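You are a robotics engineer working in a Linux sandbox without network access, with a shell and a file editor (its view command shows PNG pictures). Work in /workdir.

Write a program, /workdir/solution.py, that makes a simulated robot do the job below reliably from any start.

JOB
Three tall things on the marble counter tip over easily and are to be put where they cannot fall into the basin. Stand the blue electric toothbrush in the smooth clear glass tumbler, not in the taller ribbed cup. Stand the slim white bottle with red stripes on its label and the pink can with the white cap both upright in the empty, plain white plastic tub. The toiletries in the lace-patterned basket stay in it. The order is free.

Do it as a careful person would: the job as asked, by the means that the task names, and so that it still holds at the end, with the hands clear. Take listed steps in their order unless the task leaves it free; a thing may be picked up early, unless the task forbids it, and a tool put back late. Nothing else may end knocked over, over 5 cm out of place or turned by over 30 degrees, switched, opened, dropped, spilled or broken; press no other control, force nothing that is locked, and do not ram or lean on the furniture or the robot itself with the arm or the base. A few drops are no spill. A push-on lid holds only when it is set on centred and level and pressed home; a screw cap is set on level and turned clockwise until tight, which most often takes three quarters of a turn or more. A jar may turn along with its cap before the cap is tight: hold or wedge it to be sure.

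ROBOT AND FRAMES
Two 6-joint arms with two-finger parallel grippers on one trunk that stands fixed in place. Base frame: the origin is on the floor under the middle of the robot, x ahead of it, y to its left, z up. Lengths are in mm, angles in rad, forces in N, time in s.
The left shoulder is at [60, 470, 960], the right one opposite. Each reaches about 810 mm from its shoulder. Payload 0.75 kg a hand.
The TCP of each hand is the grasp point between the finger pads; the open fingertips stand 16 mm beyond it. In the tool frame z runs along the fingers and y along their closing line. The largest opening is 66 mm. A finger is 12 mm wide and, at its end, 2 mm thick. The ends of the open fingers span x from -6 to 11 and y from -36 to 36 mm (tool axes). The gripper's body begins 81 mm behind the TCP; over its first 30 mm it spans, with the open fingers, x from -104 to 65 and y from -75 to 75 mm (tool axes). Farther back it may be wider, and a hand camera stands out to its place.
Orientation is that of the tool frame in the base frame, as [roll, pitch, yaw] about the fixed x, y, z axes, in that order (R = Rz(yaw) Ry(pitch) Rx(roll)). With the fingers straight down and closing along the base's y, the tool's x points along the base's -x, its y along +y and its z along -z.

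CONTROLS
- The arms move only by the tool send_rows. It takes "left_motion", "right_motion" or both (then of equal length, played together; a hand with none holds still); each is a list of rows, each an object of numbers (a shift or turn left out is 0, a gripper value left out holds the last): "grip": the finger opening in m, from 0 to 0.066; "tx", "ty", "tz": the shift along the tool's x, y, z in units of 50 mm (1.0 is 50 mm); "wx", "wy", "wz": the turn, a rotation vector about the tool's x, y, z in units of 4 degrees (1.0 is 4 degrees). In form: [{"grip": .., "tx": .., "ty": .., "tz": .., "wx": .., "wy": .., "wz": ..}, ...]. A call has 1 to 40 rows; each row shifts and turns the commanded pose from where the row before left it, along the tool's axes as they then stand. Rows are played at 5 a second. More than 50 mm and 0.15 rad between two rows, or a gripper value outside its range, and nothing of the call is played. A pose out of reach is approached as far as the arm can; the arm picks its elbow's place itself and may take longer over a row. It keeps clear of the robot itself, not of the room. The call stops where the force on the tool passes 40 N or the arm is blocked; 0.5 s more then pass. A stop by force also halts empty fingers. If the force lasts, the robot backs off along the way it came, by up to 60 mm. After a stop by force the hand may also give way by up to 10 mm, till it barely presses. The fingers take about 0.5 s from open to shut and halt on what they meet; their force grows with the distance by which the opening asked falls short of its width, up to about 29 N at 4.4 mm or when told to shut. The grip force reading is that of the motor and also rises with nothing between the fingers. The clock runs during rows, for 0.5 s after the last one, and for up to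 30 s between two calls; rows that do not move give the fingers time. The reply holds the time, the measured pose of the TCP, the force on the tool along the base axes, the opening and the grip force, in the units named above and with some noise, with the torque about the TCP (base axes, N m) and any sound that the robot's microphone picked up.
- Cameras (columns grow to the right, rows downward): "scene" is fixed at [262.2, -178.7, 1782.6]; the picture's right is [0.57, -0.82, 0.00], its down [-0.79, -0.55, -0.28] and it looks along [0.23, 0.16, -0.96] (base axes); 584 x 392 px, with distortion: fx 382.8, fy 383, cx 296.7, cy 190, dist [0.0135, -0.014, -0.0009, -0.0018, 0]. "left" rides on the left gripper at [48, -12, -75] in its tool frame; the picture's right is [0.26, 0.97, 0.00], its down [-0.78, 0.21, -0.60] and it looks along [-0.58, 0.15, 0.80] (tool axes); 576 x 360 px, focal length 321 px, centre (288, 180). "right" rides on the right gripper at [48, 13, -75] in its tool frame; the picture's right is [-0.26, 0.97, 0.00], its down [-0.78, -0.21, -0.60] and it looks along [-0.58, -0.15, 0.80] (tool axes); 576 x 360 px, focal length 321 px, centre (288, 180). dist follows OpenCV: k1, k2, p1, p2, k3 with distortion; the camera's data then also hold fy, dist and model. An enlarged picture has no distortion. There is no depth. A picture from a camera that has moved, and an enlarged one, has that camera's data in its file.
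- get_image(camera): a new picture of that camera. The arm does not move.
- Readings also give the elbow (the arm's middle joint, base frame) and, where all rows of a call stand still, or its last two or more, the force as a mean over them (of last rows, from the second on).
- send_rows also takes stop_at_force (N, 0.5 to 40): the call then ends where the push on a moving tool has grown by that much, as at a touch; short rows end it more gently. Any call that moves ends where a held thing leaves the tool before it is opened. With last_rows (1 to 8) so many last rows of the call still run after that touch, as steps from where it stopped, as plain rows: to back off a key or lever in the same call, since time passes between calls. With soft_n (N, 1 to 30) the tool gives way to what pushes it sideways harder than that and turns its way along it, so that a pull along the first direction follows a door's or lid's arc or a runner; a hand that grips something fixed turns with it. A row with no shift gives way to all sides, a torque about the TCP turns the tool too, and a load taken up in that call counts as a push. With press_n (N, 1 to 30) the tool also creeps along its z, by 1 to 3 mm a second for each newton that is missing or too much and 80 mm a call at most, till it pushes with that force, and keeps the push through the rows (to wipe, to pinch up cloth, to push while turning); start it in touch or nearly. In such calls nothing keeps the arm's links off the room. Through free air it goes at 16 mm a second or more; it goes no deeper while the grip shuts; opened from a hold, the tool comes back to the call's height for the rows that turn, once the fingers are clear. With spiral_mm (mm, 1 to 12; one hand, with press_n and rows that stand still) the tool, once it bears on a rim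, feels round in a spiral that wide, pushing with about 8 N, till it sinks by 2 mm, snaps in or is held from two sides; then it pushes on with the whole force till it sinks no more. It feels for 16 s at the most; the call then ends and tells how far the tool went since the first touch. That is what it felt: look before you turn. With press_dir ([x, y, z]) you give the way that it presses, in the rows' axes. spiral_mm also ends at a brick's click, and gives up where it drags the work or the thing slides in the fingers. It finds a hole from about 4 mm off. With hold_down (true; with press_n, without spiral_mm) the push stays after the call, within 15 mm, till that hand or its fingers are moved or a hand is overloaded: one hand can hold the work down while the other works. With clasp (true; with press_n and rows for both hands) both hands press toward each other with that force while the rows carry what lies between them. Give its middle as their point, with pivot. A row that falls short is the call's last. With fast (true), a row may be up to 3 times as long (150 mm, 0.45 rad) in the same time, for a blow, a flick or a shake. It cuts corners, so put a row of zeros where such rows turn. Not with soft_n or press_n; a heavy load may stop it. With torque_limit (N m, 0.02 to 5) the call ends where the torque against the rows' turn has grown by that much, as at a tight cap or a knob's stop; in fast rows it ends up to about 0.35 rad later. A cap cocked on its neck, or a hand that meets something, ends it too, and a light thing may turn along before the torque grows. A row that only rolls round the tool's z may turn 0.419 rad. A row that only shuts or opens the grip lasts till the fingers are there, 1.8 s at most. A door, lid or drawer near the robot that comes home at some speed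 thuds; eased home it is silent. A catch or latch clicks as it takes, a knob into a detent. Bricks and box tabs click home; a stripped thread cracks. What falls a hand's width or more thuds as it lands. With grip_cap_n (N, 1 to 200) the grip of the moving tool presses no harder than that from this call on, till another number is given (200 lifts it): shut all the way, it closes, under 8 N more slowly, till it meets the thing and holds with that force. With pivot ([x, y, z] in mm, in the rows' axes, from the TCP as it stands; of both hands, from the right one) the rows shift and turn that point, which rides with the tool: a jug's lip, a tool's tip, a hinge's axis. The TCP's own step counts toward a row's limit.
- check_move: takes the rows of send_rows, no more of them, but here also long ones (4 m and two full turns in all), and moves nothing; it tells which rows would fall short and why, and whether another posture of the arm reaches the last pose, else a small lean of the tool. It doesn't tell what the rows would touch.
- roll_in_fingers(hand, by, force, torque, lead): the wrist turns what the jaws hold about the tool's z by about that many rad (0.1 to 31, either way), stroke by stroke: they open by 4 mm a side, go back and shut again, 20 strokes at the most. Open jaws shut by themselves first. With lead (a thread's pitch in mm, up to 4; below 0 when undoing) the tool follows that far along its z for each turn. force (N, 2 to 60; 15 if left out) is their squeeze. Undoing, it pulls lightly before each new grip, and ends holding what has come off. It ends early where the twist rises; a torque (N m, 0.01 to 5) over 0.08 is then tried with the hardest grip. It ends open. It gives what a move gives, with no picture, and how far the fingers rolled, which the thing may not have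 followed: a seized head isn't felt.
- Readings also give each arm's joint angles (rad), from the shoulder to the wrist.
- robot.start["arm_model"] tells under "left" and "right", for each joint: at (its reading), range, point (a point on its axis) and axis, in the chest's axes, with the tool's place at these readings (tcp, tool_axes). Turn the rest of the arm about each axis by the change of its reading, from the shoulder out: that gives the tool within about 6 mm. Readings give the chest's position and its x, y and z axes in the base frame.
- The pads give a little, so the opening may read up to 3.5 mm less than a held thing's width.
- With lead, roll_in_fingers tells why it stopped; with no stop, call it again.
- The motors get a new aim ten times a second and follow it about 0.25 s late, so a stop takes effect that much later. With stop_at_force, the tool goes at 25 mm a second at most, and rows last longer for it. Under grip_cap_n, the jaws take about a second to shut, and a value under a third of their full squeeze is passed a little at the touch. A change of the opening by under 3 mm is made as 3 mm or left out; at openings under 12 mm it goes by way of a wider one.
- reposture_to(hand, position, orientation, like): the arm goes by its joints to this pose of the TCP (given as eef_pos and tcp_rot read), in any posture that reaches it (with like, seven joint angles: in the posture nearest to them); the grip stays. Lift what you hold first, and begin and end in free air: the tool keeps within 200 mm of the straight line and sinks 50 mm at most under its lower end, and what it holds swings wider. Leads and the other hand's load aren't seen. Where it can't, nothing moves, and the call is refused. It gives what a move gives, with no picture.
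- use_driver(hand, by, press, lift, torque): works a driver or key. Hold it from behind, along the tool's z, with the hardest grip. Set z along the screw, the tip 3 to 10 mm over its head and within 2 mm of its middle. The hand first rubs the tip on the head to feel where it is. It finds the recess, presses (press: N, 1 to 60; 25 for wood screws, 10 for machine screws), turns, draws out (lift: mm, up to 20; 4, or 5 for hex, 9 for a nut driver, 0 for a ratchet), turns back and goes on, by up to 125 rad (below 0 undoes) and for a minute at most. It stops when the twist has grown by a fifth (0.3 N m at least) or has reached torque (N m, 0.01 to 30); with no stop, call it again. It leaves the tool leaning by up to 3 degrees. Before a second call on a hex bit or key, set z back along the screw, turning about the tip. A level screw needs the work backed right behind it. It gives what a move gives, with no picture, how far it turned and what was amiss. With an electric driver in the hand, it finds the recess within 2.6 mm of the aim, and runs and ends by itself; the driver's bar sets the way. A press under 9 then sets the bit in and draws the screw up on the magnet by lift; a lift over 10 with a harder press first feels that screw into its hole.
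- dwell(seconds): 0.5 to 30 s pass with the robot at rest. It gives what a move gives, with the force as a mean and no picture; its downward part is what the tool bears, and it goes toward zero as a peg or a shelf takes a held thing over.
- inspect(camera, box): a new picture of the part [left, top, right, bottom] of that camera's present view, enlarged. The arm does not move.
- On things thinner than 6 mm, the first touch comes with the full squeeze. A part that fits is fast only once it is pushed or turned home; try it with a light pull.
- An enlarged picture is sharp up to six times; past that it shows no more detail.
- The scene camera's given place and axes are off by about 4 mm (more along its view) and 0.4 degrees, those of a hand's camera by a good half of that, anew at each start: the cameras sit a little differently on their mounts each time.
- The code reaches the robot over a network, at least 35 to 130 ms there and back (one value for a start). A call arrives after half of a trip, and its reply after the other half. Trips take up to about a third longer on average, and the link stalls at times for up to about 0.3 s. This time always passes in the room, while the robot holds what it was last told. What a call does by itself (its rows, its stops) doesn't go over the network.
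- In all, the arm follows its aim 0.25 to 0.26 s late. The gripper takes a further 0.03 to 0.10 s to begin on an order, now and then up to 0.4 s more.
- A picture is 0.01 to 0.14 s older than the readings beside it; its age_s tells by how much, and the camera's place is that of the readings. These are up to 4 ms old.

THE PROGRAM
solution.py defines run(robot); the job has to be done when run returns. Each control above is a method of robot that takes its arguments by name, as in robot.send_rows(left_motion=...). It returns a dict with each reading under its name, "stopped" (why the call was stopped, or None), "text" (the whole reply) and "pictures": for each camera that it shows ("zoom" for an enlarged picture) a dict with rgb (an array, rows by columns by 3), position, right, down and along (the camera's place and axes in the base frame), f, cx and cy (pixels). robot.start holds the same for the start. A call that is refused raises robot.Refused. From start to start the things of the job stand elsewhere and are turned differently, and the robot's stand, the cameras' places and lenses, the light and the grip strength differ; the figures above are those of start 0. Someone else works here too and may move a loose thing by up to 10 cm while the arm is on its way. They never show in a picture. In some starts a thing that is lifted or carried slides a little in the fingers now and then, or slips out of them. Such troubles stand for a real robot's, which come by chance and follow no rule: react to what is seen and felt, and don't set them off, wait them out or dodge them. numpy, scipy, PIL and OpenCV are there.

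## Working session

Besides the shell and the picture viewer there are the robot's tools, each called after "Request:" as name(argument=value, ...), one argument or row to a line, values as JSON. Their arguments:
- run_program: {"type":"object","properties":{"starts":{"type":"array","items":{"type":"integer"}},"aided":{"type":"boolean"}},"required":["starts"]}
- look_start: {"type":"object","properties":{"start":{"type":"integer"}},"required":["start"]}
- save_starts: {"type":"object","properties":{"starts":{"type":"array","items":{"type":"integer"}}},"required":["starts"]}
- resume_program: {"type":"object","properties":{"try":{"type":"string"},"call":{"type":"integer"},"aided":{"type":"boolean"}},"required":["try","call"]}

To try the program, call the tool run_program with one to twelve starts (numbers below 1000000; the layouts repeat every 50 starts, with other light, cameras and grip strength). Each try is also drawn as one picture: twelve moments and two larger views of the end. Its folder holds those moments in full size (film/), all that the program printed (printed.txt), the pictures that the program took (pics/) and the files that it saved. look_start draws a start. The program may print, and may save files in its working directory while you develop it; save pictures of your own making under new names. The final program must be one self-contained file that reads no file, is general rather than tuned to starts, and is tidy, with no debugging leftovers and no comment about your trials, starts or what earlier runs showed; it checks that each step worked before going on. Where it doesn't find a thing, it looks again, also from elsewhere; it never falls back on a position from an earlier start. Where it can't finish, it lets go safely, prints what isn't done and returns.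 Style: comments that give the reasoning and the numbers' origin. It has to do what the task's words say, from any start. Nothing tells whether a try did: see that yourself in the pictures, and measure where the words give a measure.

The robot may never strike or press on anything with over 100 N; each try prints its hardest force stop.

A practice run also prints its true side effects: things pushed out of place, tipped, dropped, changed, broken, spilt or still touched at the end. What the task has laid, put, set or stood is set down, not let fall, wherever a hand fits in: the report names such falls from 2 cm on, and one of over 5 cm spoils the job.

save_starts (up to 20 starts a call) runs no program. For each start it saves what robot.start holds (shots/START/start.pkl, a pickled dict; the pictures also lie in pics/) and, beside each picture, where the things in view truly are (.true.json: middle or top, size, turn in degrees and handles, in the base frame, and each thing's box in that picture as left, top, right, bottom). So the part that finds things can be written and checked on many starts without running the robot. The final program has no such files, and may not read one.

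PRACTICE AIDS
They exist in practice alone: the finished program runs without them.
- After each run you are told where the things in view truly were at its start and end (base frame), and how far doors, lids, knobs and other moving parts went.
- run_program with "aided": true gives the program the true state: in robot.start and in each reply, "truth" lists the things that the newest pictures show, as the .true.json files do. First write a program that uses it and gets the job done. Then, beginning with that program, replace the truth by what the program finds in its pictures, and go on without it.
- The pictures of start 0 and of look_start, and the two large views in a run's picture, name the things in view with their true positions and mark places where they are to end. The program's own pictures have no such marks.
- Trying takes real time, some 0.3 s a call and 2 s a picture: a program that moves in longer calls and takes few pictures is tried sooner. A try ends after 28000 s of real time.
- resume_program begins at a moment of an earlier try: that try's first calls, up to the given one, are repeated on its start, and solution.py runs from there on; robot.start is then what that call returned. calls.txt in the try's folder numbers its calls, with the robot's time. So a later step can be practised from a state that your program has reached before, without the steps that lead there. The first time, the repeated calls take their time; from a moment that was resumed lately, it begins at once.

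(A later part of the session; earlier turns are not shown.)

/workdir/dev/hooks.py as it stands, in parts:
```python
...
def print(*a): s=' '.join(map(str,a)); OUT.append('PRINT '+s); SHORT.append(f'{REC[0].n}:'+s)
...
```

Request:
run_program(
  starts=[36,37,38,39,40,41,42,43,44,45,46,47],
)

```text
start 36: the simulator could not run this start; take another

start 37: the program ran to its end; ended at 279 s after 187 calls; force stops 0; side effects: none; picture: runs/023_start37/film.png
truly, at the start (base frame, mm): electric toothbrush middle [438.0, -141.0, 1002.0], turned 70.0 degrees; tooth glass top [588.0, -144.0, 907.0], turned 72.0 degrees; colour developer bottle middle [540.0, 135.0, 966.0], turned -173.0 degrees; white plastic tub top [472.0, -3.0, 899.0], turned -108.0 degrees; hair mousse can middle [614.0, 12.0, 985.0], turned 25.0 degrees; white plastic tub middle [472.0, -3.0, 934.0], turned -108.0 degrees; electric toothbrush head middle [449.0, -145.0, 1103.0], turned to -0.0 degrees (shut 0.0, open 360.0); tooth glass middle [588.0, -144.0, 941.0], turned 72.0 degrees
truly, at the end (base frame, mm): electric toothbrush middle [587.0, -143.0, 1014.0], turned 55.0 degrees; tooth glass top [588.0, -144.0, 907.0], turned 72.0 degrees; colour developer bottle middle [439.0, -3.0, 970.0], turned 180.0 degrees; hair mousse can middle [508.0, -8.0, 989.0], turned 29.0 degrees; white plastic tub middle [472.0, -3.0, 934.0], turned -108.0 degrees
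truly, parts that move: electric toothbrush head turns from 0 (shut) to 360 (open) degrees: -0 at the start, -0 to -0 on the way, -0 at the end; electric toothbrush button slides from 0 (shut) to 4 (open) mm: -0 at the start, -0 to -0 on the way, -0 at the end; basin hot tap turns from 0 (shut) to 180 (open) degrees: 0 at the start, 0 to 0 on the way, 0 at the end; basin plug slides from 0 (shut) to 8 (open) mm: 8 at the start, 8 to 8 on the way, 8 at the end; basin plug rod slides from 0 (shut) to 20 (open) mm: -0 at the start, -0 to -0 on the way, -0 at the end
the can slid in the fingers; looking again

start 38: the simulator could not run this start; take another

start 39: the program ran to its end; ended at 295 s after 190 calls; force stops 0; side effects: none; picture: runs/023_start39/film.png
truly, at the start (base frame, mm): electric toothbrush middle [483.0, -132.0, 1002.0], turned 52.0 degrees; tooth glass top [574.0, -202.0, 907.0], turned 87.0 degrees; colour developer bottle middle [573.0, 249.0, 966.0], turned -42.0 degrees; white plastic tub top [482.0, 8.0, 899.0], turned 163.0 degrees; hair mousse can middle [690.0, -49.0, 985.0], turned 82.0 degrees; white plastic tub middle [482.0, 8.0, 934.0], turned 163.0 degrees; electric toothbrush head middle [492.0, -139.0, 1103.0], turned to -0.0 degrees (shut 0.0, open 360.0)
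truly, at the end (base frame, mm): electric toothbrush middle [575.0, -206.0, 1014.0], turned 45.0 degrees; tooth glass top [574.0, -202.0, 907.0], turned 87.0 degrees; colour developer bottle middle [500.0, 36.0, 970.0], turned -91.0 degrees; hair mousse can middle [465.0, -19.0, 989.0], turned 79.0 degrees
truly, parts that move: electric toothbrush head turns from 0 (shut) to 360 (open) degrees: -0 at the start, -0 to -0 on the way, 0 at the end; electric toothbrush button slides from 0 (shut) to 4 (open) mm: -0 at the start, -0 to -0 on the way, -0 at the end; basin hot tap turns from 0 (shut) to 180 (open) degrees: 0 at the start, 0 to 0 on the way, 0 at the end; basin plug rod slides from 0 (shut) to 20 (open) mm: -0 at the start, -0 to -0 on the way, -0 at the end
the can slid in the fingers; looking again

start 40: the program ran to its end; ended at 229 s after 153 calls; force stops 0; side effects: none; picture: runs/023_start40/film.png
truly, at the start (base frame, mm): electric toothbrush middle [397.0, -157.0, 1002.0], turned 41.0 degrees; tooth glass top [543.0, -231.0, 907.0], turned 114.0 degrees; colour developer bottle middle [601.0, 114.0, 966.0], turned 97.0 degrees; white plastic tub top [508.0, -31.0, 899.0], turned 13.0 degrees; hair mousse can middle [697.0, -184.0, 985.0], turned 103.0 degrees; electric toothbrush head middle [405.0, -166.0, 1103.0], turned to -0.0 degrees (shut 0.0, open 360.0); electric toothbrush button middle [410.0, -172.0, 985.0], slid to -0.0 (shut 0.0, open 4.0); white plastic tub middle [508.0, -31.0, 934.0], turned 13.0 degrees; tooth glass middle [543.0, -231.0, 941.0], turned 114.0 degrees
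truly, at the end (base frame, mm): electric toothbrush middle [543.0, -231.0, 1014.0], turned 25.0 degrees; tooth glass top [543.0, -231.0, 907.0], turned 114.0 degrees; colour developer bottle middle [486.0, -4.0, 970.0], turned 74.0 degrees; hair mousse can middle [526.0, -57.0, 989.0], turned 140.0 degrees; electric toothbrush head middle [549.0, -242.0, 1115.0], turned to 0.0 degrees (shut 0.0, open 360.0); electric toothbrush button middle [552.0, -248.0, 997.0], slid to -0.0 (shut 0.0, open 4.0)
truly, parts that move: electric toothbrush head turns from 0 (shut) to 360 (open) degrees: -0 at the start, -0 to -0 on the way, 0 at the end; electric toothbrush button slides from 0 (shut) to 4 (open) mm: -0 at the start, -0 to -0 on the way, -0 at the end; basin hot tap turns from 0 (shut) to 180 (open) degrees: 0 at the start, 0 to 0 on the way, 0 at the end

start 41: the program ran to its end; ended at 222 s after 155 calls; force stops 0; side effects: none; picture: runs/023_start41/film.png
truly, at the start (base frame, mm): electric toothbrush middle [541.0, -252.0, 1002.0], turned 110.0 degrees; tooth glass top [600.0, -163.0, 907.0], turned 73.0 degrees; colour developer bottle middle [542.0, 51.0, 966.0], turned -82.0 degrees; white plastic tub top [452.0, -95.0, 899.0], turned 153.0 degrees; hair mousse can middle [700.0, -130.0, 985.0], turned 7.0 degrees; white plastic tub middle [452.0, -95.0, 934.0], turned 153.0 degrees; washing machine power key middle [221.0, -829.0, 768.0], slid to -0.0 (shut 0.0, open 4.0); washing machine half load key middle [181.0, -829.0, 768.0], slid to -0.0 (shut 0.0, open 4.0); electric toothbrush head middle [552.0, -248.0, 1103.0], turned to -0.0 degrees (shut 0.0, open 360.0); tooth glass middle [600.0, -163.0, 941.0],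 turned 73.0 degrees; electric toothbrush button middle [559.0, -246.0, 985.0], slid to -0.0 (shut 0.0, open 4.0); hair gel tube middle [712.0, 14.0, 1015.0], turned -135.0 degrees; deodorant stick middle [714.0, 93.0, 985.0], turned -110.0 degrees
truly, at the end (base frame, mm): electric toothbrush middle [601.0, -166.0, 1014.0], turned 112.0 degrees; colour developer bottle middle [479.0, -76.0, 970.0], turned -98.0 degrees; hair mousse can middle [437.0, -117.0, 989.0], turned 21.0 degrees; white plastic tub middle [452.0, -95.0, 934.0], turned 153.0 degrees
truly, parts that move: washing machine power key slides from 0 (shut) to 4 (open) mm: -0 at the start, -0 to -0 on the way, -0 at the end; washing machine half load key slides from 0 (shut) to 4 (open) mm: -0 at the start, -0 to -0 on the way, -0 at the end; electric toothbrush head turns from 0 (shut) to 360 (open) degrees: -0 at the start, -0 to -0 on the way, -0 at the end; electric toothbrush button slides from 0 (shut) to 4 (open) mm: -0 at the start, -0 to -0 on the way, -0 at the end; basin hot tap turns from 0 (shut) to 180 (open) degrees: 0 at the start, 0 to 0 on the way, 0 at the end; basin plug slides from 0 (shut) to 8 (open) mm: 8 at the start, 8 to 8 on the way, 8 at the end

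start 42: the program ran to its end; ended at 238 s after 152 calls; force stops 0; side effects: none; picture: runs/023_start42/film.png
truly, at the start (base frame, mm): electric toothbrush middle [400.0, -81.0, 1002.0], turned 9.0 degrees; tooth glass top [458.0, -162.0, 907.0], turned -23.0 degrees; colour developer bottle middle [538.0, 224.0, 966.0], turned 168.0 degrees; white plastic tub top [500.0, -20.0, 899.0], turned 180.0 degrees; hair mousse can middle [604.0, -70.0, 985.0], turned -122.0 degrees; electric toothbrush head middle [402.0, -93.0, 1103.0], turned to -0.0 degrees (shut 0.0, open 360.0); electric toothbrush button middle [403.0, -100.0, 985.0], slid to -0.0 (shut 0.0, open 4.0); tooth glass middle [458.0, -162.0, 941.0], turned -23.0 degrees; white plastic tub middle [500.0, -20.0, 934.0], turned 180.0 degrees
truly, at the end (base frame, mm): electric toothbrush middle [457.0, -164.0, 1014.0], turned 2.0 degrees; colour developer bottle middle [482.0, 4.0, 970.0], turned 116.0 degrees; white plastic tub top [500.0, -20.0, 899.0], turned -180.0 degrees; hair mousse can middle [511.0, -50.0, 989.0], turned -99.0 degrees; electric toothbrush head middle [458.0, -176.0, 1115.0], turned to 0.0 degrees (shut 0.0, open 360.0); electric toothbrush button middle [458.0, -183.0, 997.0], slid to -0.0 (shut 0.0, open 4.0); tooth glass middle [458.0, -162.0, 941.0], turned -23.0 degrees
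truly, parts that move: electric toothbrush head turns from 0 (shut) to 360 (open) degrees: -0 at the start, -0 to -0 on the way, 0 at the end; electric toothbrush button slides from 0 (shut) to 4 (open) mm: -0 at the start, -0 to -0 on the way, -0 at the end; basin hot tap turns from 0 (shut) to 180 (open) degrees: 0 at the start, 0 to 0 on the way, 0 at the end

start 43: the program ran to its end; ended at 208 s after 149 calls; force stops 0; side effects: none; picture: runs/023_start43/film.png
truly, at the start (base frame, mm): electric toothbrush middle [529.0, -213.0, 1002.0], turned 169.0 degrees; tooth glass top [600.0, -210.0, 907.0], turned -180.0 degrees; colour developer bottle middle [526.0, 99.0, 966.0], turned -49.0 degrees; white plastic tub top [505.0, -45.0, 899.0], turned -95.0 degrees; hair mousse can middle [665.0, -104.0, 985.0], turned 165.0 degrees; electric toothbrush head middle [531.0, -201.0, 1103.0], turned to -0.0 degrees (shut 0.0, open 360.0); white plastic tub middle [505.0, -45.0, 934.0], turned -95.0 degrees; electric toothbrush button middle [533.0, -194.0, 985.0], slid to -0.0 (shut 0.0, open 4.0); tooth glass middle [600.0, -210.0, 941.0], turned -180.0 degrees; hair gel tube middle [712.0, 14.0, 1015.0], turned -135.0 degrees; deodorant stick middle [714.0, 93.0, 985.0], turned -110.0 degrees
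truly, at the end (base frame, mm): electric toothbrush middle [600.0, -211.0, 1014.0], turned 169.0 degrees; colour developer bottle middle [477.0, -32.0, 970.0], turned -64.0 degrees; white plastic tub top [505.0, -45.0, 899.0], turned -95.0 degrees; hair mousse can middle [538.0, -57.0, 989.0], turned 173.0 degrees
truly, parts that move: electric toothbrush head turns from 0 (shut) to 360 (open) degrees: -0 at the start, -0 to -0 on the way, 0 at the end; electric toothbrush button slides from 0 (shut) to 4 (open) mm: -0 at the start, -0 to -0 on the way, -0 at the end; basin hot tap turns from 0 (shut) to 180 (open) degrees: 0 at the start, 0 to 0 on the way, 0 at the end

start 44: the program ran to its end; ended at 227 s after 155 calls; force stops 0; side effects: none; picture: runs/023_start44/film.png
truly, at the start (base frame, mm): electric toothbrush middle [397.0, -201.0, 1002.0], turned -85.0 degrees; tooth glass top [522.0, -210.0, 907.0], turned 90.0 degrees; colour developer bottle middle [625.0, 222.0, 966.0], turned -72.0 degrees; white plastic tub top [518.0, -13.0, 899.0], turned 177.0 degrees; hair mousse can middle [631.0, -154.0, 985.0], turned -152.0 degrees; electric toothbrush head middle [385.0, -202.0, 1103.0], turned to -0.0 degrees (shut 0.0, open 360.0); electric toothbrush button middle [378.0, -203.0, 985.0], slid to -0.0 (shut 0.0, open 4.0); tooth glass middle [522.0, -210.0, 941.0], turned 90.0 degrees; white plastic tub middle [518.0, -13.0, 934.0], turned 177.0 degrees
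truly, at the end (base frame, mm): electric toothbrush middle [521.0, -212.0, 1014.0], turned -99.0 degrees; colour developer bottle middle [533.0, 15.0, 970.0], turned -110.0 degrees; hair mousse can middle [500.0, -45.0, 989.0], turned -159.0 degrees; electric toothbrush head middle [509.0, -210.0, 1115.0], turned to -0.0 degrees (shut 0.0, open 360.0); tooth glass middle [522.0, -210.0, 941.0], turned 90.0 degrees
truly, parts that move: electric toothbrush head turns from 0 (shut) to 360 (open) degrees: -0 at the start, -0 to -0 on the way, -0 at the end; electric toothbrush button slides from 0 (shut) to 4 (open) mm: -0 at the start, -0 to -0 on the way, -0 at the end; basin hot tap turns from 0 (shut) to 180 (open) degrees: 0 at the start, 0 to 0 on the way, 0 at the end; basin plug rod slides from 0 (shut) to 20 (open) mm: -0 at the start, -0 to -0 on the way, -0 at the end

start 45: the program ran to its end; ended at 211 s after 148 calls; force stops 0; side effects: none; picture: runs/023_start45/film.png
truly, at the start (base frame, mm): electric toothbrush middle [420.0, -202.0, 1002.0], turned 14.0 degrees; tooth glass top [508.0, -207.0, 907.0], turned 92.0 degrees; colour developer bottle middle [558.0, 218.0, 966.0], turned -87.0 degrees; white plastic tub top [426.0, -56.0, 899.0], turned -178.0 degrees; hair mousse can middle [646.0, -57.0, 985.0], turned 142.0 degrees; white plastic tub middle [426.0, -56.0, 934.0], turned -178.0 degrees; electric toothbrush head middle [423.0, -214.0, 1103.0], turned to -0.0 degrees (shut 0.0, open 360.0); electric toothbrush button middle [425.0, -221.0, 985.0], slid to -0.0 (shut 0.0, open 4.0); washing machine power key middle [222.0, -779.0, 768.0], slid to -0.0 (shut 0.0, open 4.0); tooth glass middle [508.0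, -207.0, 941.0], turned 92.0 degrees
truly, at the end (base frame, mm): electric toothbrush middle [507.0, -205.0, 1014.0], turned 7.0 degrees; colour developer bottle middle [417.0, -16.0, 970.0], turned -154.0 degrees; white plastic tub top [426.0, -56.0, 899.0], turned -178.0 degrees; hair mousse can middle [445.0, -87.0, 989.0], turned 138.0 degrees; white plastic tub middle [426.0, -56.0, 934.0], turned -178.0 degrees; electric toothbrush head middle [509.0, -217.0, 1115.0], turned to 0.0 degrees (shut 0.0, open 360.0); electric toothbrush button middle [509.0, -224.0, 997.0], slid to -0.0 (shut 0.0, open 4.0); tooth glass middle [508.0, -207.0, 941.0], turned 92.0 degrees
truly, parts that move: electric toothbrush head turns from 0 (shut) to 360 (open) degrees: -0 at the start, -0 to -0 on the way, 0 at the end; electric toothbrush button slides from 0 (shut) to 4 (open) mm: -0 at the start, -0 to -0 on the way, -0 at the end; washing machine power key slides from 0 (shut) to 4 (open) mm: -0 at the start, -0 to -0 on the way, -0 at the end; basin plug slides from 0 (shut) to 8 (open) mm: 8 at the start, 8 to 8 on the way, 8 at the end; basin hot tap turns from 0 (shut) to 180 (open) degrees: 0 at the start, 0 to 0 on the way, 0 at the end; basin plug rod slides from 0 (shut) to 20 (open) mm: -0 at the start, -0 to -0 on the way, -0 at the end

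start 46: the program ran to its end; ended at 283 s after 186 calls; force stops 0; side effects: none; picture: runs/023_start46/film.png
truly, at the start (base frame, mm): electric toothbrush middle [381.0, -196.0, 1002.0], turned 123.0 degrees; tooth glass top [596.0, -276.0, 907.0], turned 132.0 degrees; colour developer bottle middle [576.0, 99.0, 966.0], turned 176.0 degrees; white plastic tub top [519.0, -82.0, 899.0], turned 150.0 degrees; hair mousse can middle [712.0, -148.0, 985.0], turned -86.0 degrees; electric toothbrush head middle [391.0, -190.0, 1103.0], turned to -0.0 degrees (shut 0.0, open 360.0); tooth glass middle [596.0, -276.0, 941.0], turned 132.0 degrees; white plastic tub middle [519.0, -82.0, 934.0], turned 150.0 degrees; basin hot tap middle [755.0, -488.0, 959.0], turned to 0.0 degrees (shut 0.0, open 180.0); ribbed rinse cup middle [794.0, -288.0, 958.0], turned 180.0 degrees; basin plug middle [515.0, -565.0, 748.0], slid to 8.0 (shut 0.0, open 8.0); deodorant stick middle [714.0, 43.0, 985.0], turned -110.0 degrees; hair gel tube middle [712.0, -36.0, 1015.0], turned -135.0 degrees
truly, at the end (base frame, mm): electric toothbrush middle [592.0, -274.0, 1014.0], turned 93.0 degrees; tooth glass top [596.0, -276.0, 907.0], turned 132.0 degrees; colour developer bottle middle [528.0, -47.0, 970.0], turned 129.0 degrees; white plastic tub top [519.0, -82.0, 899.0], turned 150.0 degrees; hair mousse can middle [513.0, -111.0, 989.0], turned -42.0 degrees
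truly, parts that move: electric toothbrush head turns from 0 (shut) to 360 (open) degrees: -0 at the start, -0 to -0 on the way, -0 at the end; basin hot tap turns from 0 (shut) to 180 (open) degrees: 0 at the start, 0 to 0 on the way, 0 at the end; basin plug slides from 0 (shut) to 8 (open) mm: 8 at the start, 8 to 8 on the way, 8 at the end; electric toothbrush button slides from 0 (shut) to 4 (open) mm: -0 at the start, -0 to -0 on the way, -0 at the end; basin plug rod slides from 0 (shut) to 20 (open) mm: -0 at the start, -0 to -0 on the way, -0 at the end
the brush slid in the fingers; looking again

start 47: the program ran to its end; ended at 229 s after 150 calls; force stops 0; side effects: none; picture: runs/023_start47/film.png
truly, at the start (base frame, mm): electric toothbrush middle [424.0, -240.0, 1002.0], turned -48.0 degrees; tooth glass top [548.0, -253.0, 907.0], turned 155.0 degrees; colour developer bottle middle [488.0, 58.0, 966.0], turned 28.0 degrees; white plastic tub top [450.0, -110.0, 899.0], turned -102.0 degrees; hair mousse can middle [682.0, -125.0, 985.0], turned -10.0 degrees; electric toothbrush head middle [415.0, -248.0, 1103.0], turned to -0.0 degrees (shut 0.0, open 360.0); electric toothbrush button middle [409.0, -253.0, 985.0], slid to -0.0 (shut 0.0, open 4.0); white plastic tub middle [450.0, -110.0, 934.0], turned -102.0 degrees; tooth glass middle [548.0, -253.0, 941.0], turned 155.0 degrees; hair gel tube middle [712.0, 14.0, 1015.0], turned -135.0 degrees; deodorant stick middle [714.0, 93.0, 985.0], turned -110.0 degrees
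truly, at the end (base frame, mm): electric toothbrush middle [547.0, -256.0, 1014.0], turned -64.0 degrees; tooth glass top [548.0, -253.0, 907.0], turned 155.0 degrees; colour developer bottle middle [419.0, -99.0, 970.0], turned 5.0 degrees; hair mousse can middle [480.0, -123.0, 989.0], turned -8.0 degrees; white plastic tub middle [450.0, -110.0, 934.0], turned -102.0 degrees; electric toothbrush head middle [536.0, -262.0, 1115.0], turned to 0.0 degrees (shut 0.0, open 360.0); electric toothbrush button middle [529.0, -265.0, 997.0], slid to -0.0 (shut 0.0, open 4.0)
truly, parts that move: electric toothbrush head turns from 0 (shut) to 360 (open) degrees: -0 at the start, -0 to -0 on the way, 0 at the end; electric toothbrush button slides from 0 (shut) to 4 (open) mm: -0 at the start, -0 to -0 on the way, -0 at the end; basin hot tap turns from 0 (shut) to 180 (open) degrees: 0 at the start, 0 to 0 on the way, 0 at the end; basin plug rod slides from 0 (shut) to 20 (open) mm: -0 at the start, -0 to -0 on the way, -0 at the end
```

```bash
cd /workdir && ls runs | tail -20 && ls runs/023_start37 runs/023_start37/film && cat dev/mont.py && md5sum solution.py && wc -l solution.py
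```

```text
022_start165
022_start166
022_start167
022_start168
022_start169
022_start170
022_start171
022_start172
022_start174
022_start175
023_start37
023_start39
023_start40
023_start41
023_start42
023_start43
023_start44
023_start45
023_start46
023_start47
runs/023_start37:
calls.txt
film
film.png
pics
printed.txt
solution.py

runs/023_start37/film:
00_0s.png
01_23s.png
02_43s.png
03_61s.png
04_81s.png
05_103s.png
06_115s.png
07_135s.png
08_166s.png
09_197s.png
10_240s.png
11_279s.png
import sys,cv2,numpy as np
out,cols,w=sys.argv[1],int(sys.argv[2]),int(sys.argv[3]); ims=[]
for p in sys.argv[4:]:
    im=cv2.imread(p); h=int(w*0.66); s=min(w/im.shape[1],h/im.shape[0]); im=cv2.resize(im,None,fx=s,fy=s,interpolation=cv2.INTER_AREA)
    c=np.zeros((h,w,3),np.uint8); c[:im.shape[0],:im.shape[1]]=im[:h,:w]
    cv2.putText(c,p.split('start')[-1].replace('/pics','')[:-4],(4,16),0,0.5,(0,255,255),1); ims.append(c)
while len(ims)%cols: ims.append(np.zeros_like(ims[0]))
cv2.imwrite(out,np.vstack([np.hstack(ims[i:i+cols]) for i in range(0,len(ims),cols)]))
f4f5e974a75a83500abdac0ccd950f03  solution.py
1909 solution.py
```

View /workdir/runs/023_start37/film.png

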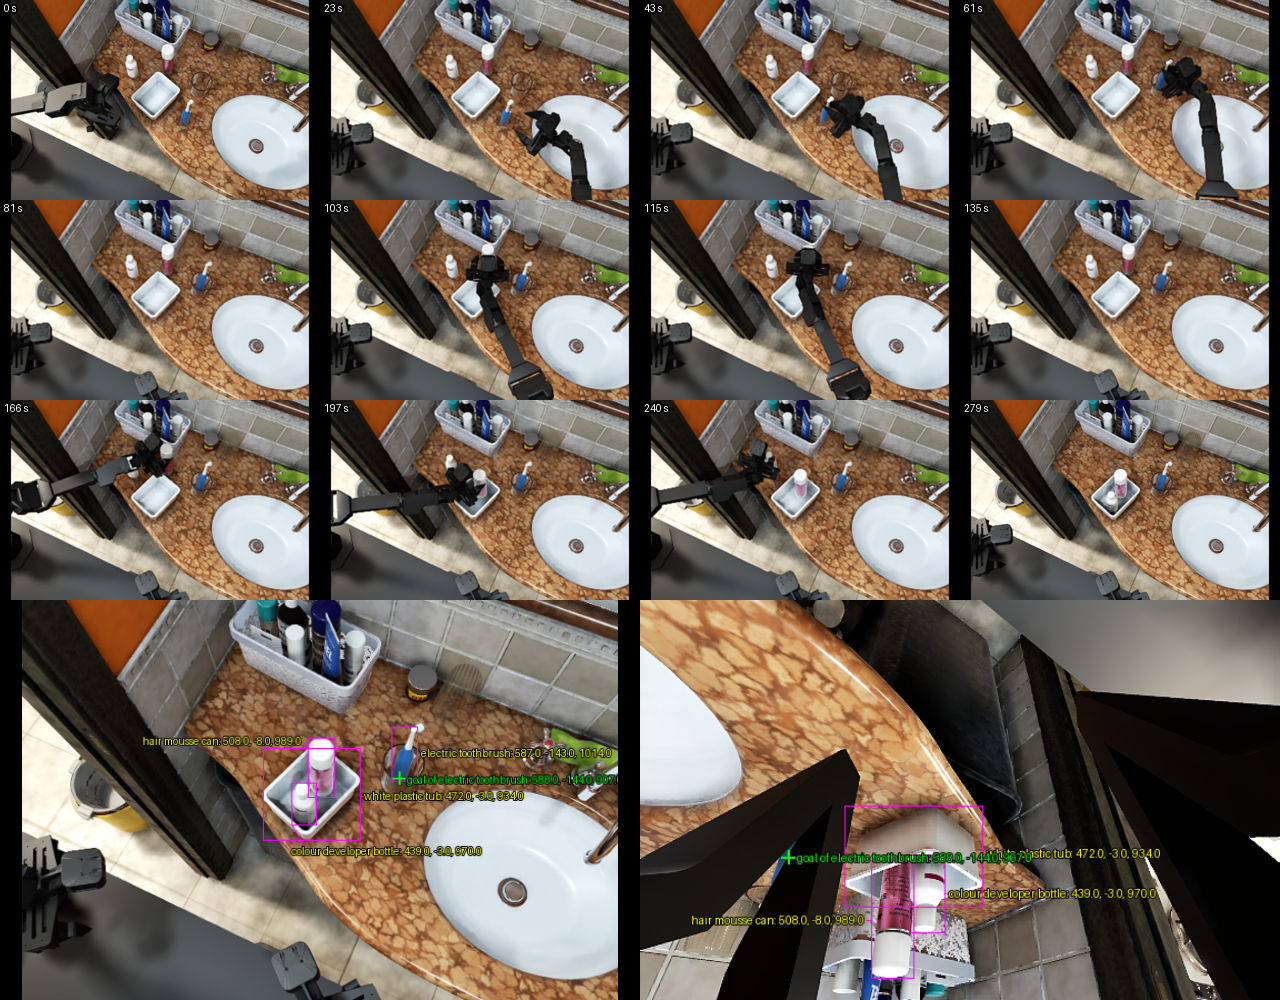

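```bash
cd /workdir && for d in runs/023_*; do echo == $d; cmp $d/solution.py solution.py; cat $d/printed.txt | tail -15; done; python -c "
import cv2;print(cv2.imread('runs/023_start37/film.png').shape, cv2.imread('runs/023_start37/film/11_279s.png').shape)"
```

```text
== runs/023_start37
the can slid in the fingers; looking again
== runs/023_start39
the can slid in the fingers; looking again
== runs/023_start40
== runs/023_start41
== runs/023_start42
== runs/023_start43
== runs/023_start44
== runs/023_start45
== runs/023_start46
the brush slid in the fingers; looking again
== runs/023_start47
(1000, 1280, 3) (400, 640, 3)
```

```bash
cd /workdir && python - <<'E'
import cv2,numpy as np,glob
ds=sorted(glob.glob('runs/023_*'))[1:]
for k,g in enumerate([ds[:3],ds[3:6],ds[6:]]):
    ims=[]
    for d in g:
        im=cv2.imread(d+'/film.png')[600:].copy()
        cv2.putText(im,d[-7:],(30,30),0,0.9,(0,255,255),2); ims.append(im)
    cv2.imwrite(f'/tmp/end{k}.png',np.vstack(ims))
E
```

```text
(no output)
```

View /tmp/end0.png

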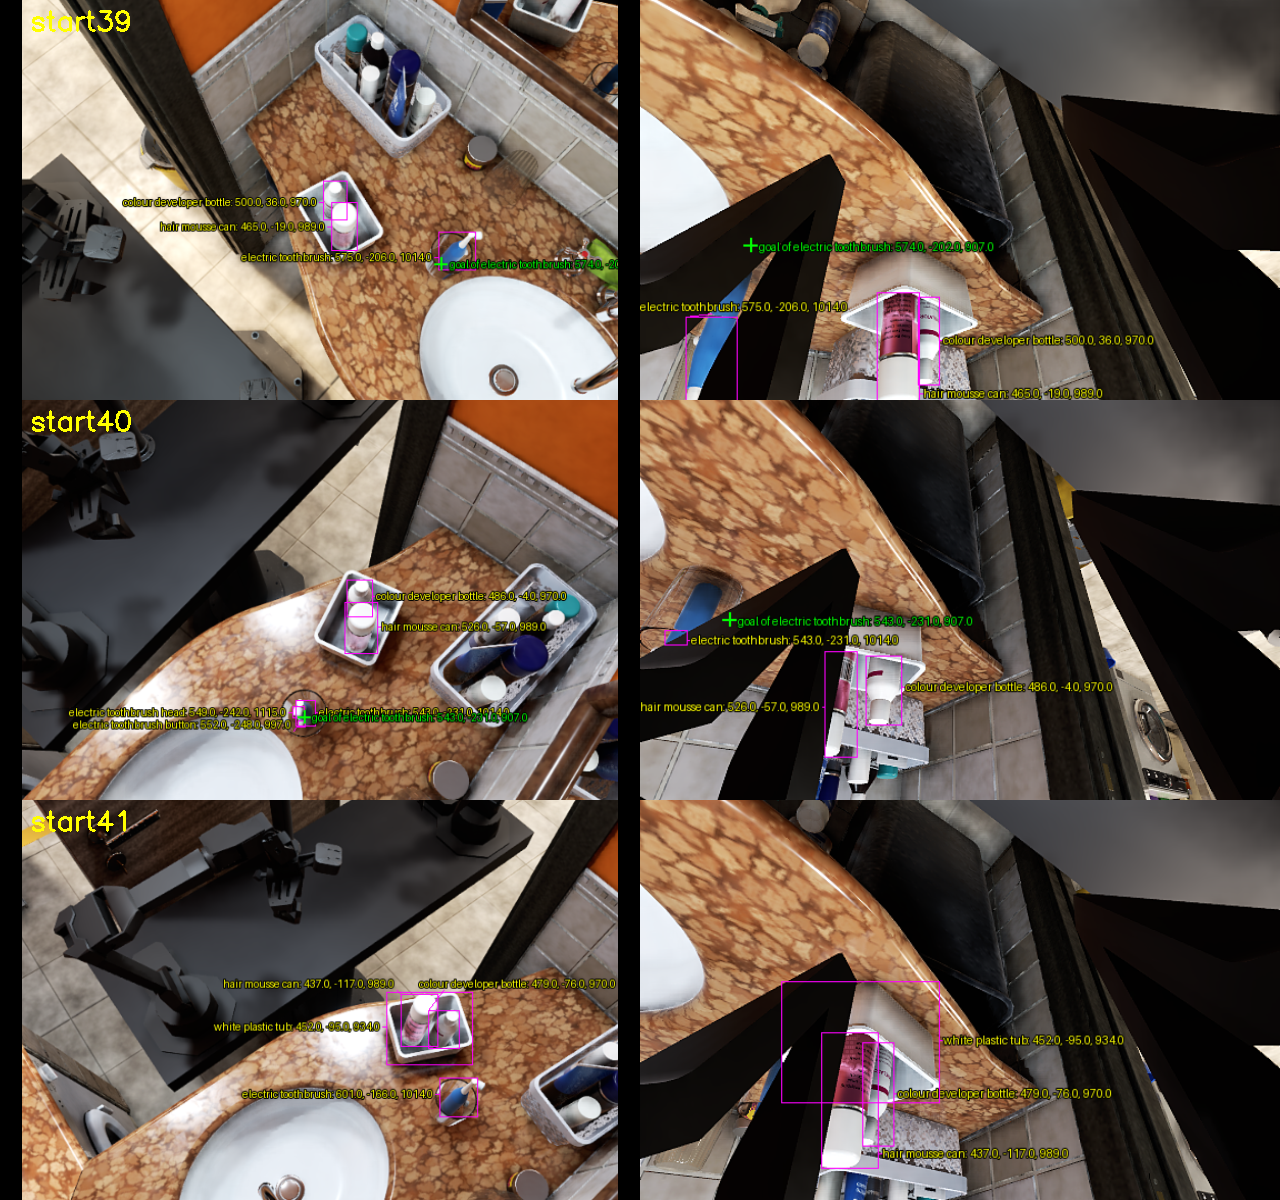

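View /tmp/end1.png

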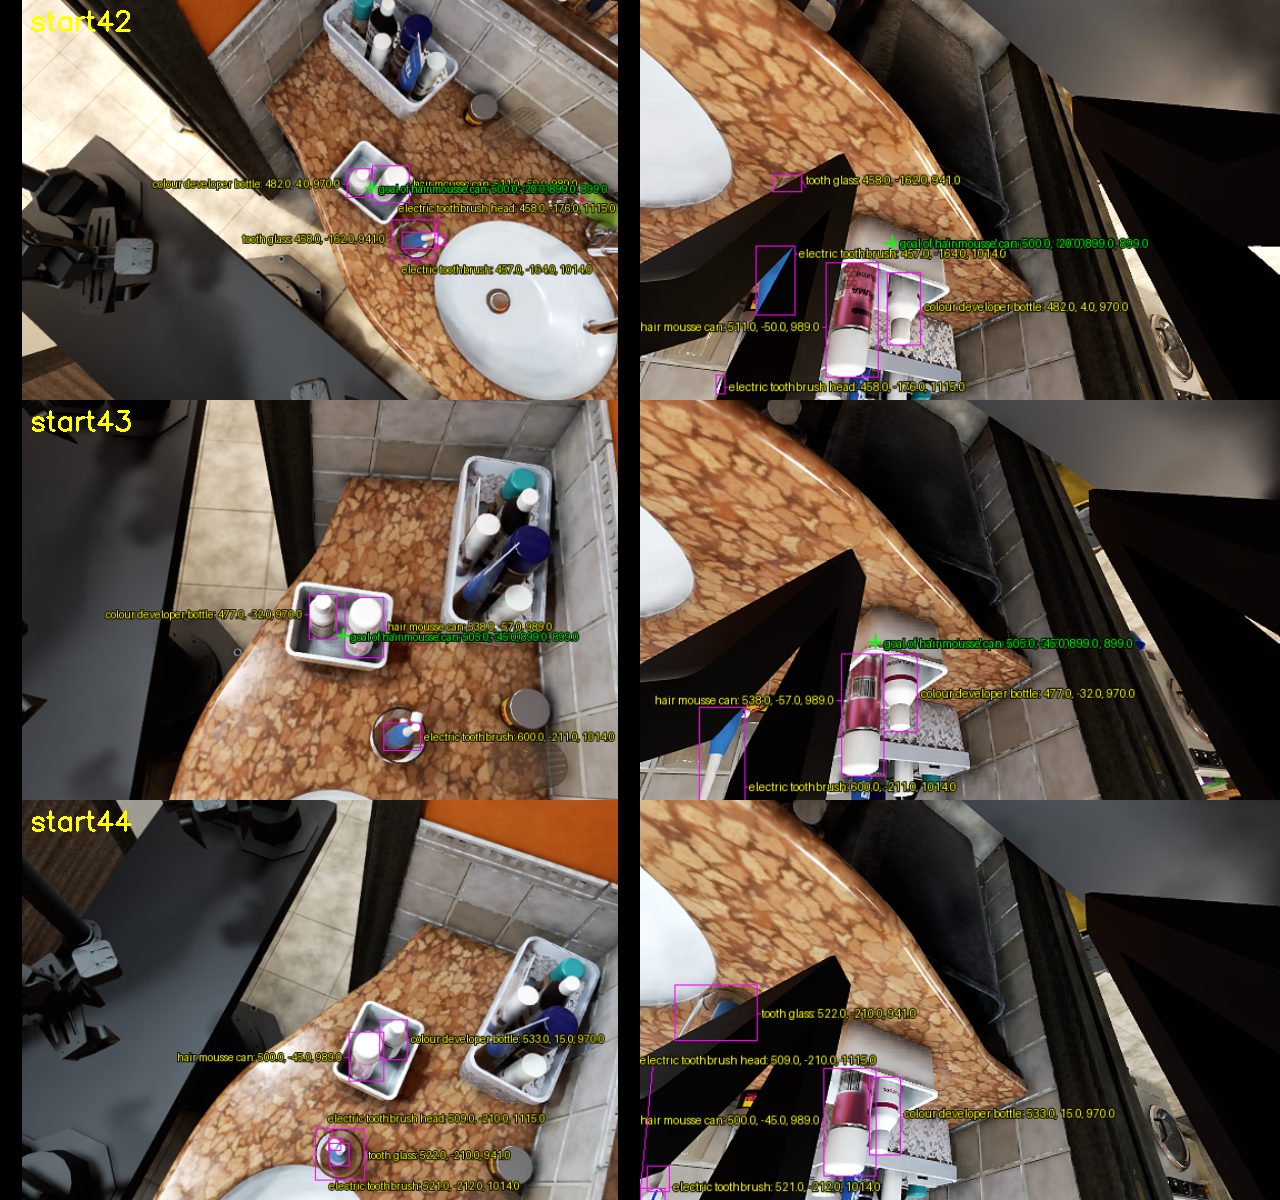

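View /tmp/end2.png

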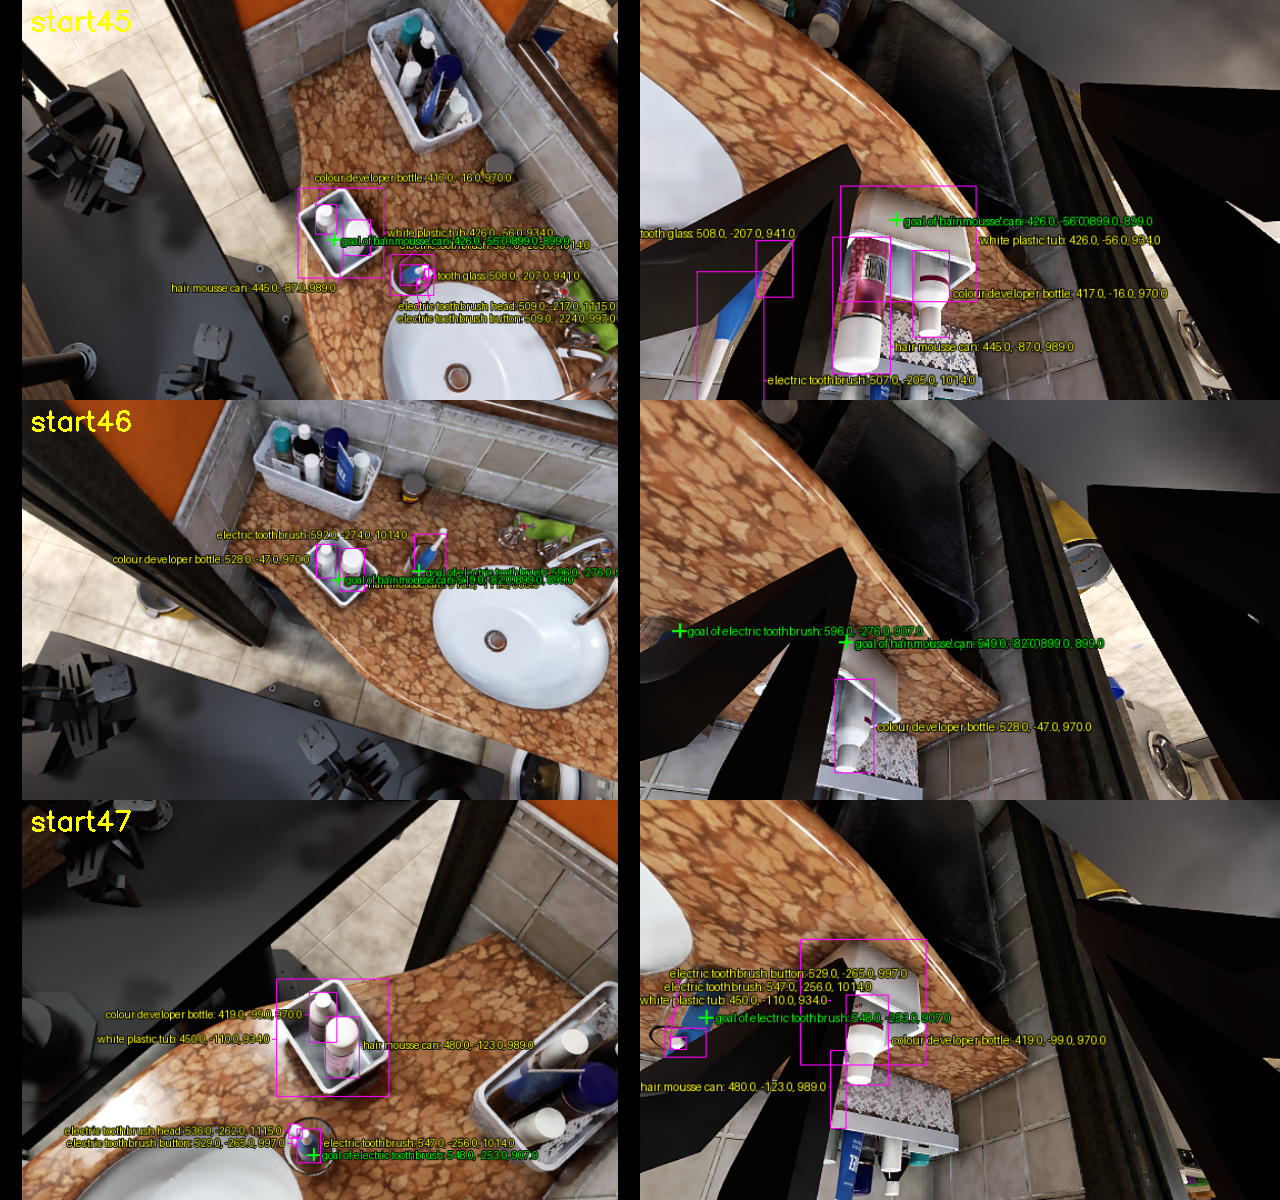

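Request:
run_program(
  starts=[48,49],
)

```text
start 48: the program ran to its end; ended at 209 s after 150 calls; force stops 0; side effects: none; picture: runs/024_start48/film.png
truly, at the start (base frame, mm): electric toothbrush middle [493.0, -199.0, 1002.0], turned -39.0 degrees; tooth glass top [577.0, -232.0, 907.0], turned -78.0 degrees; colour developer bottle middle [532.0, 88.0, 966.0], turned -27.0 degrees; white plastic tub top [518.0, -78.0, 899.0], turned 7.0 degrees; hair mousse can middle [714.0, -122.0, 985.0], turned -159.0 degrees; electric toothbrush head middle [485.0, -209.0, 1103.0], turned to -0.0 degrees (shut 0.0, open 360.0); electric toothbrush button middle [481.0, -214.0, 985.0], slid to -0.0 (shut 0.0, open 4.0); tooth glass middle [577.0, -232.0, 941.0], turned -78.0 degrees; white plastic tub middle [518.0, -78.0, 934.0], turned 7.0 degrees
truly, at the end (base frame, mm): electric toothbrush middle [578.0, -233.0, 1014.0], turned -44.0 degrees; tooth glass top [577.0, -232.0, 907.0], turned -78.0 degrees; colour developer bottle middle [507.0, -52.0, 970.0], turned -48.0 degrees; white plastic tub top [518.0, -78.0, 899.0], turned 7.0 degrees; hair mousse can middle [538.0, -111.0, 989.0], turned -152.0 degrees
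truly, parts that move: electric toothbrush head turns from 0 (shut) to 360 (open) degrees: -0 at the start, -0 to -0 on the way, -0 at the end; electric toothbrush button slides from 0 (shut) to 4 (open) mm: -0 at the start, -0 to -0 on the way, -0 at the end; basin hot tap turns from 0 (shut) to 180 (open) degrees: 0 at the start, 0 to 0 on the way, 0 at the end

start 49: the program ran to its end; ended at 290 s after 176 calls; force stops 0; side effects: none; picture: runs/024_start49/film.png
truly, at the start (base frame, mm): electric toothbrush middle [384.0, -247.0, 1002.0], turned 86.0 degrees; tooth glass top [556.0, -248.0, 907.0], turned 2.0 degrees; colour developer bottle middle [601.0, 157.0, 966.0], turned -101.0 degrees; white plastic tub top [539.0, -90.0, 899.0], turned -18.0 degrees; hair mousse can middle [698.0, -173.0, 985.0], turned -139.0 degrees; electric toothbrush head middle [396.0, -248.0, 1103.0], turned to -0.0 degrees (shut 0.0, open 360.0); electric toothbrush button middle [403.0, -248.0, 985.0], slid to -0.0 (shut 0.0, open 4.0); tooth glass middle [556.0, -248.0, 941.0], turned 2.0 degrees; white plastic tub middle [539.0, -90.0, 934.0], turned -18.0 degrees; basin hot tap middle [755.0, -438.0, 959.0], turned to 0.0 degrees (shut 0.0, open 180.0); basin plug middle [515.0, -515.0, 748.0], slid to 8.0 (shut 0.0, open 8.0); hair gel tube middle [712.0, 14.0, 1015.0], turned -135.0 degrees; deodorant stick middle [714.0, 93.0, 985.0], turned -110.0 degrees; ribbed rinse cup middle [794.0, -238.0, 958.0], turned 180.0 degrees
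truly, at the end (base frame, mm): electric toothbrush middle [553.0, -250.0, 1014.0], turned 80.0 degrees; tooth glass top [556.0, -248.0, 907.0], turned 2.0 degrees; colour developer bottle middle [535.0, -45.0, 970.0], turned -133.0 degrees; hair mousse can middle [541.0, -115.0, 989.0], turned -113.0 degrees; electric toothbrush head middle [565.0, -252.0, 1115.0], turned to -0.0 degrees (shut 0.0, open 360.0)
truly, parts that move: electric toothbrush head turns from 0 (shut) to 360 (open) degrees: -0 at the start, -0 to -0 on the way, -0 at the end; electric toothbrush button slides from 0 (shut) to 4 (open) mm: -0 at the start, -0 to -0 on the way, -0 at the end; basin hot tap turns from 0 (shut) to 180 (open) degrees: 0 at the start, 0 to 0 on the way, 0 at the end; basin plug slides from 0 (shut) to 8 (open) mm: 8 at the start, 8 to 8 on the way, 8 at the end
the can slid in the fingers; looking again
```

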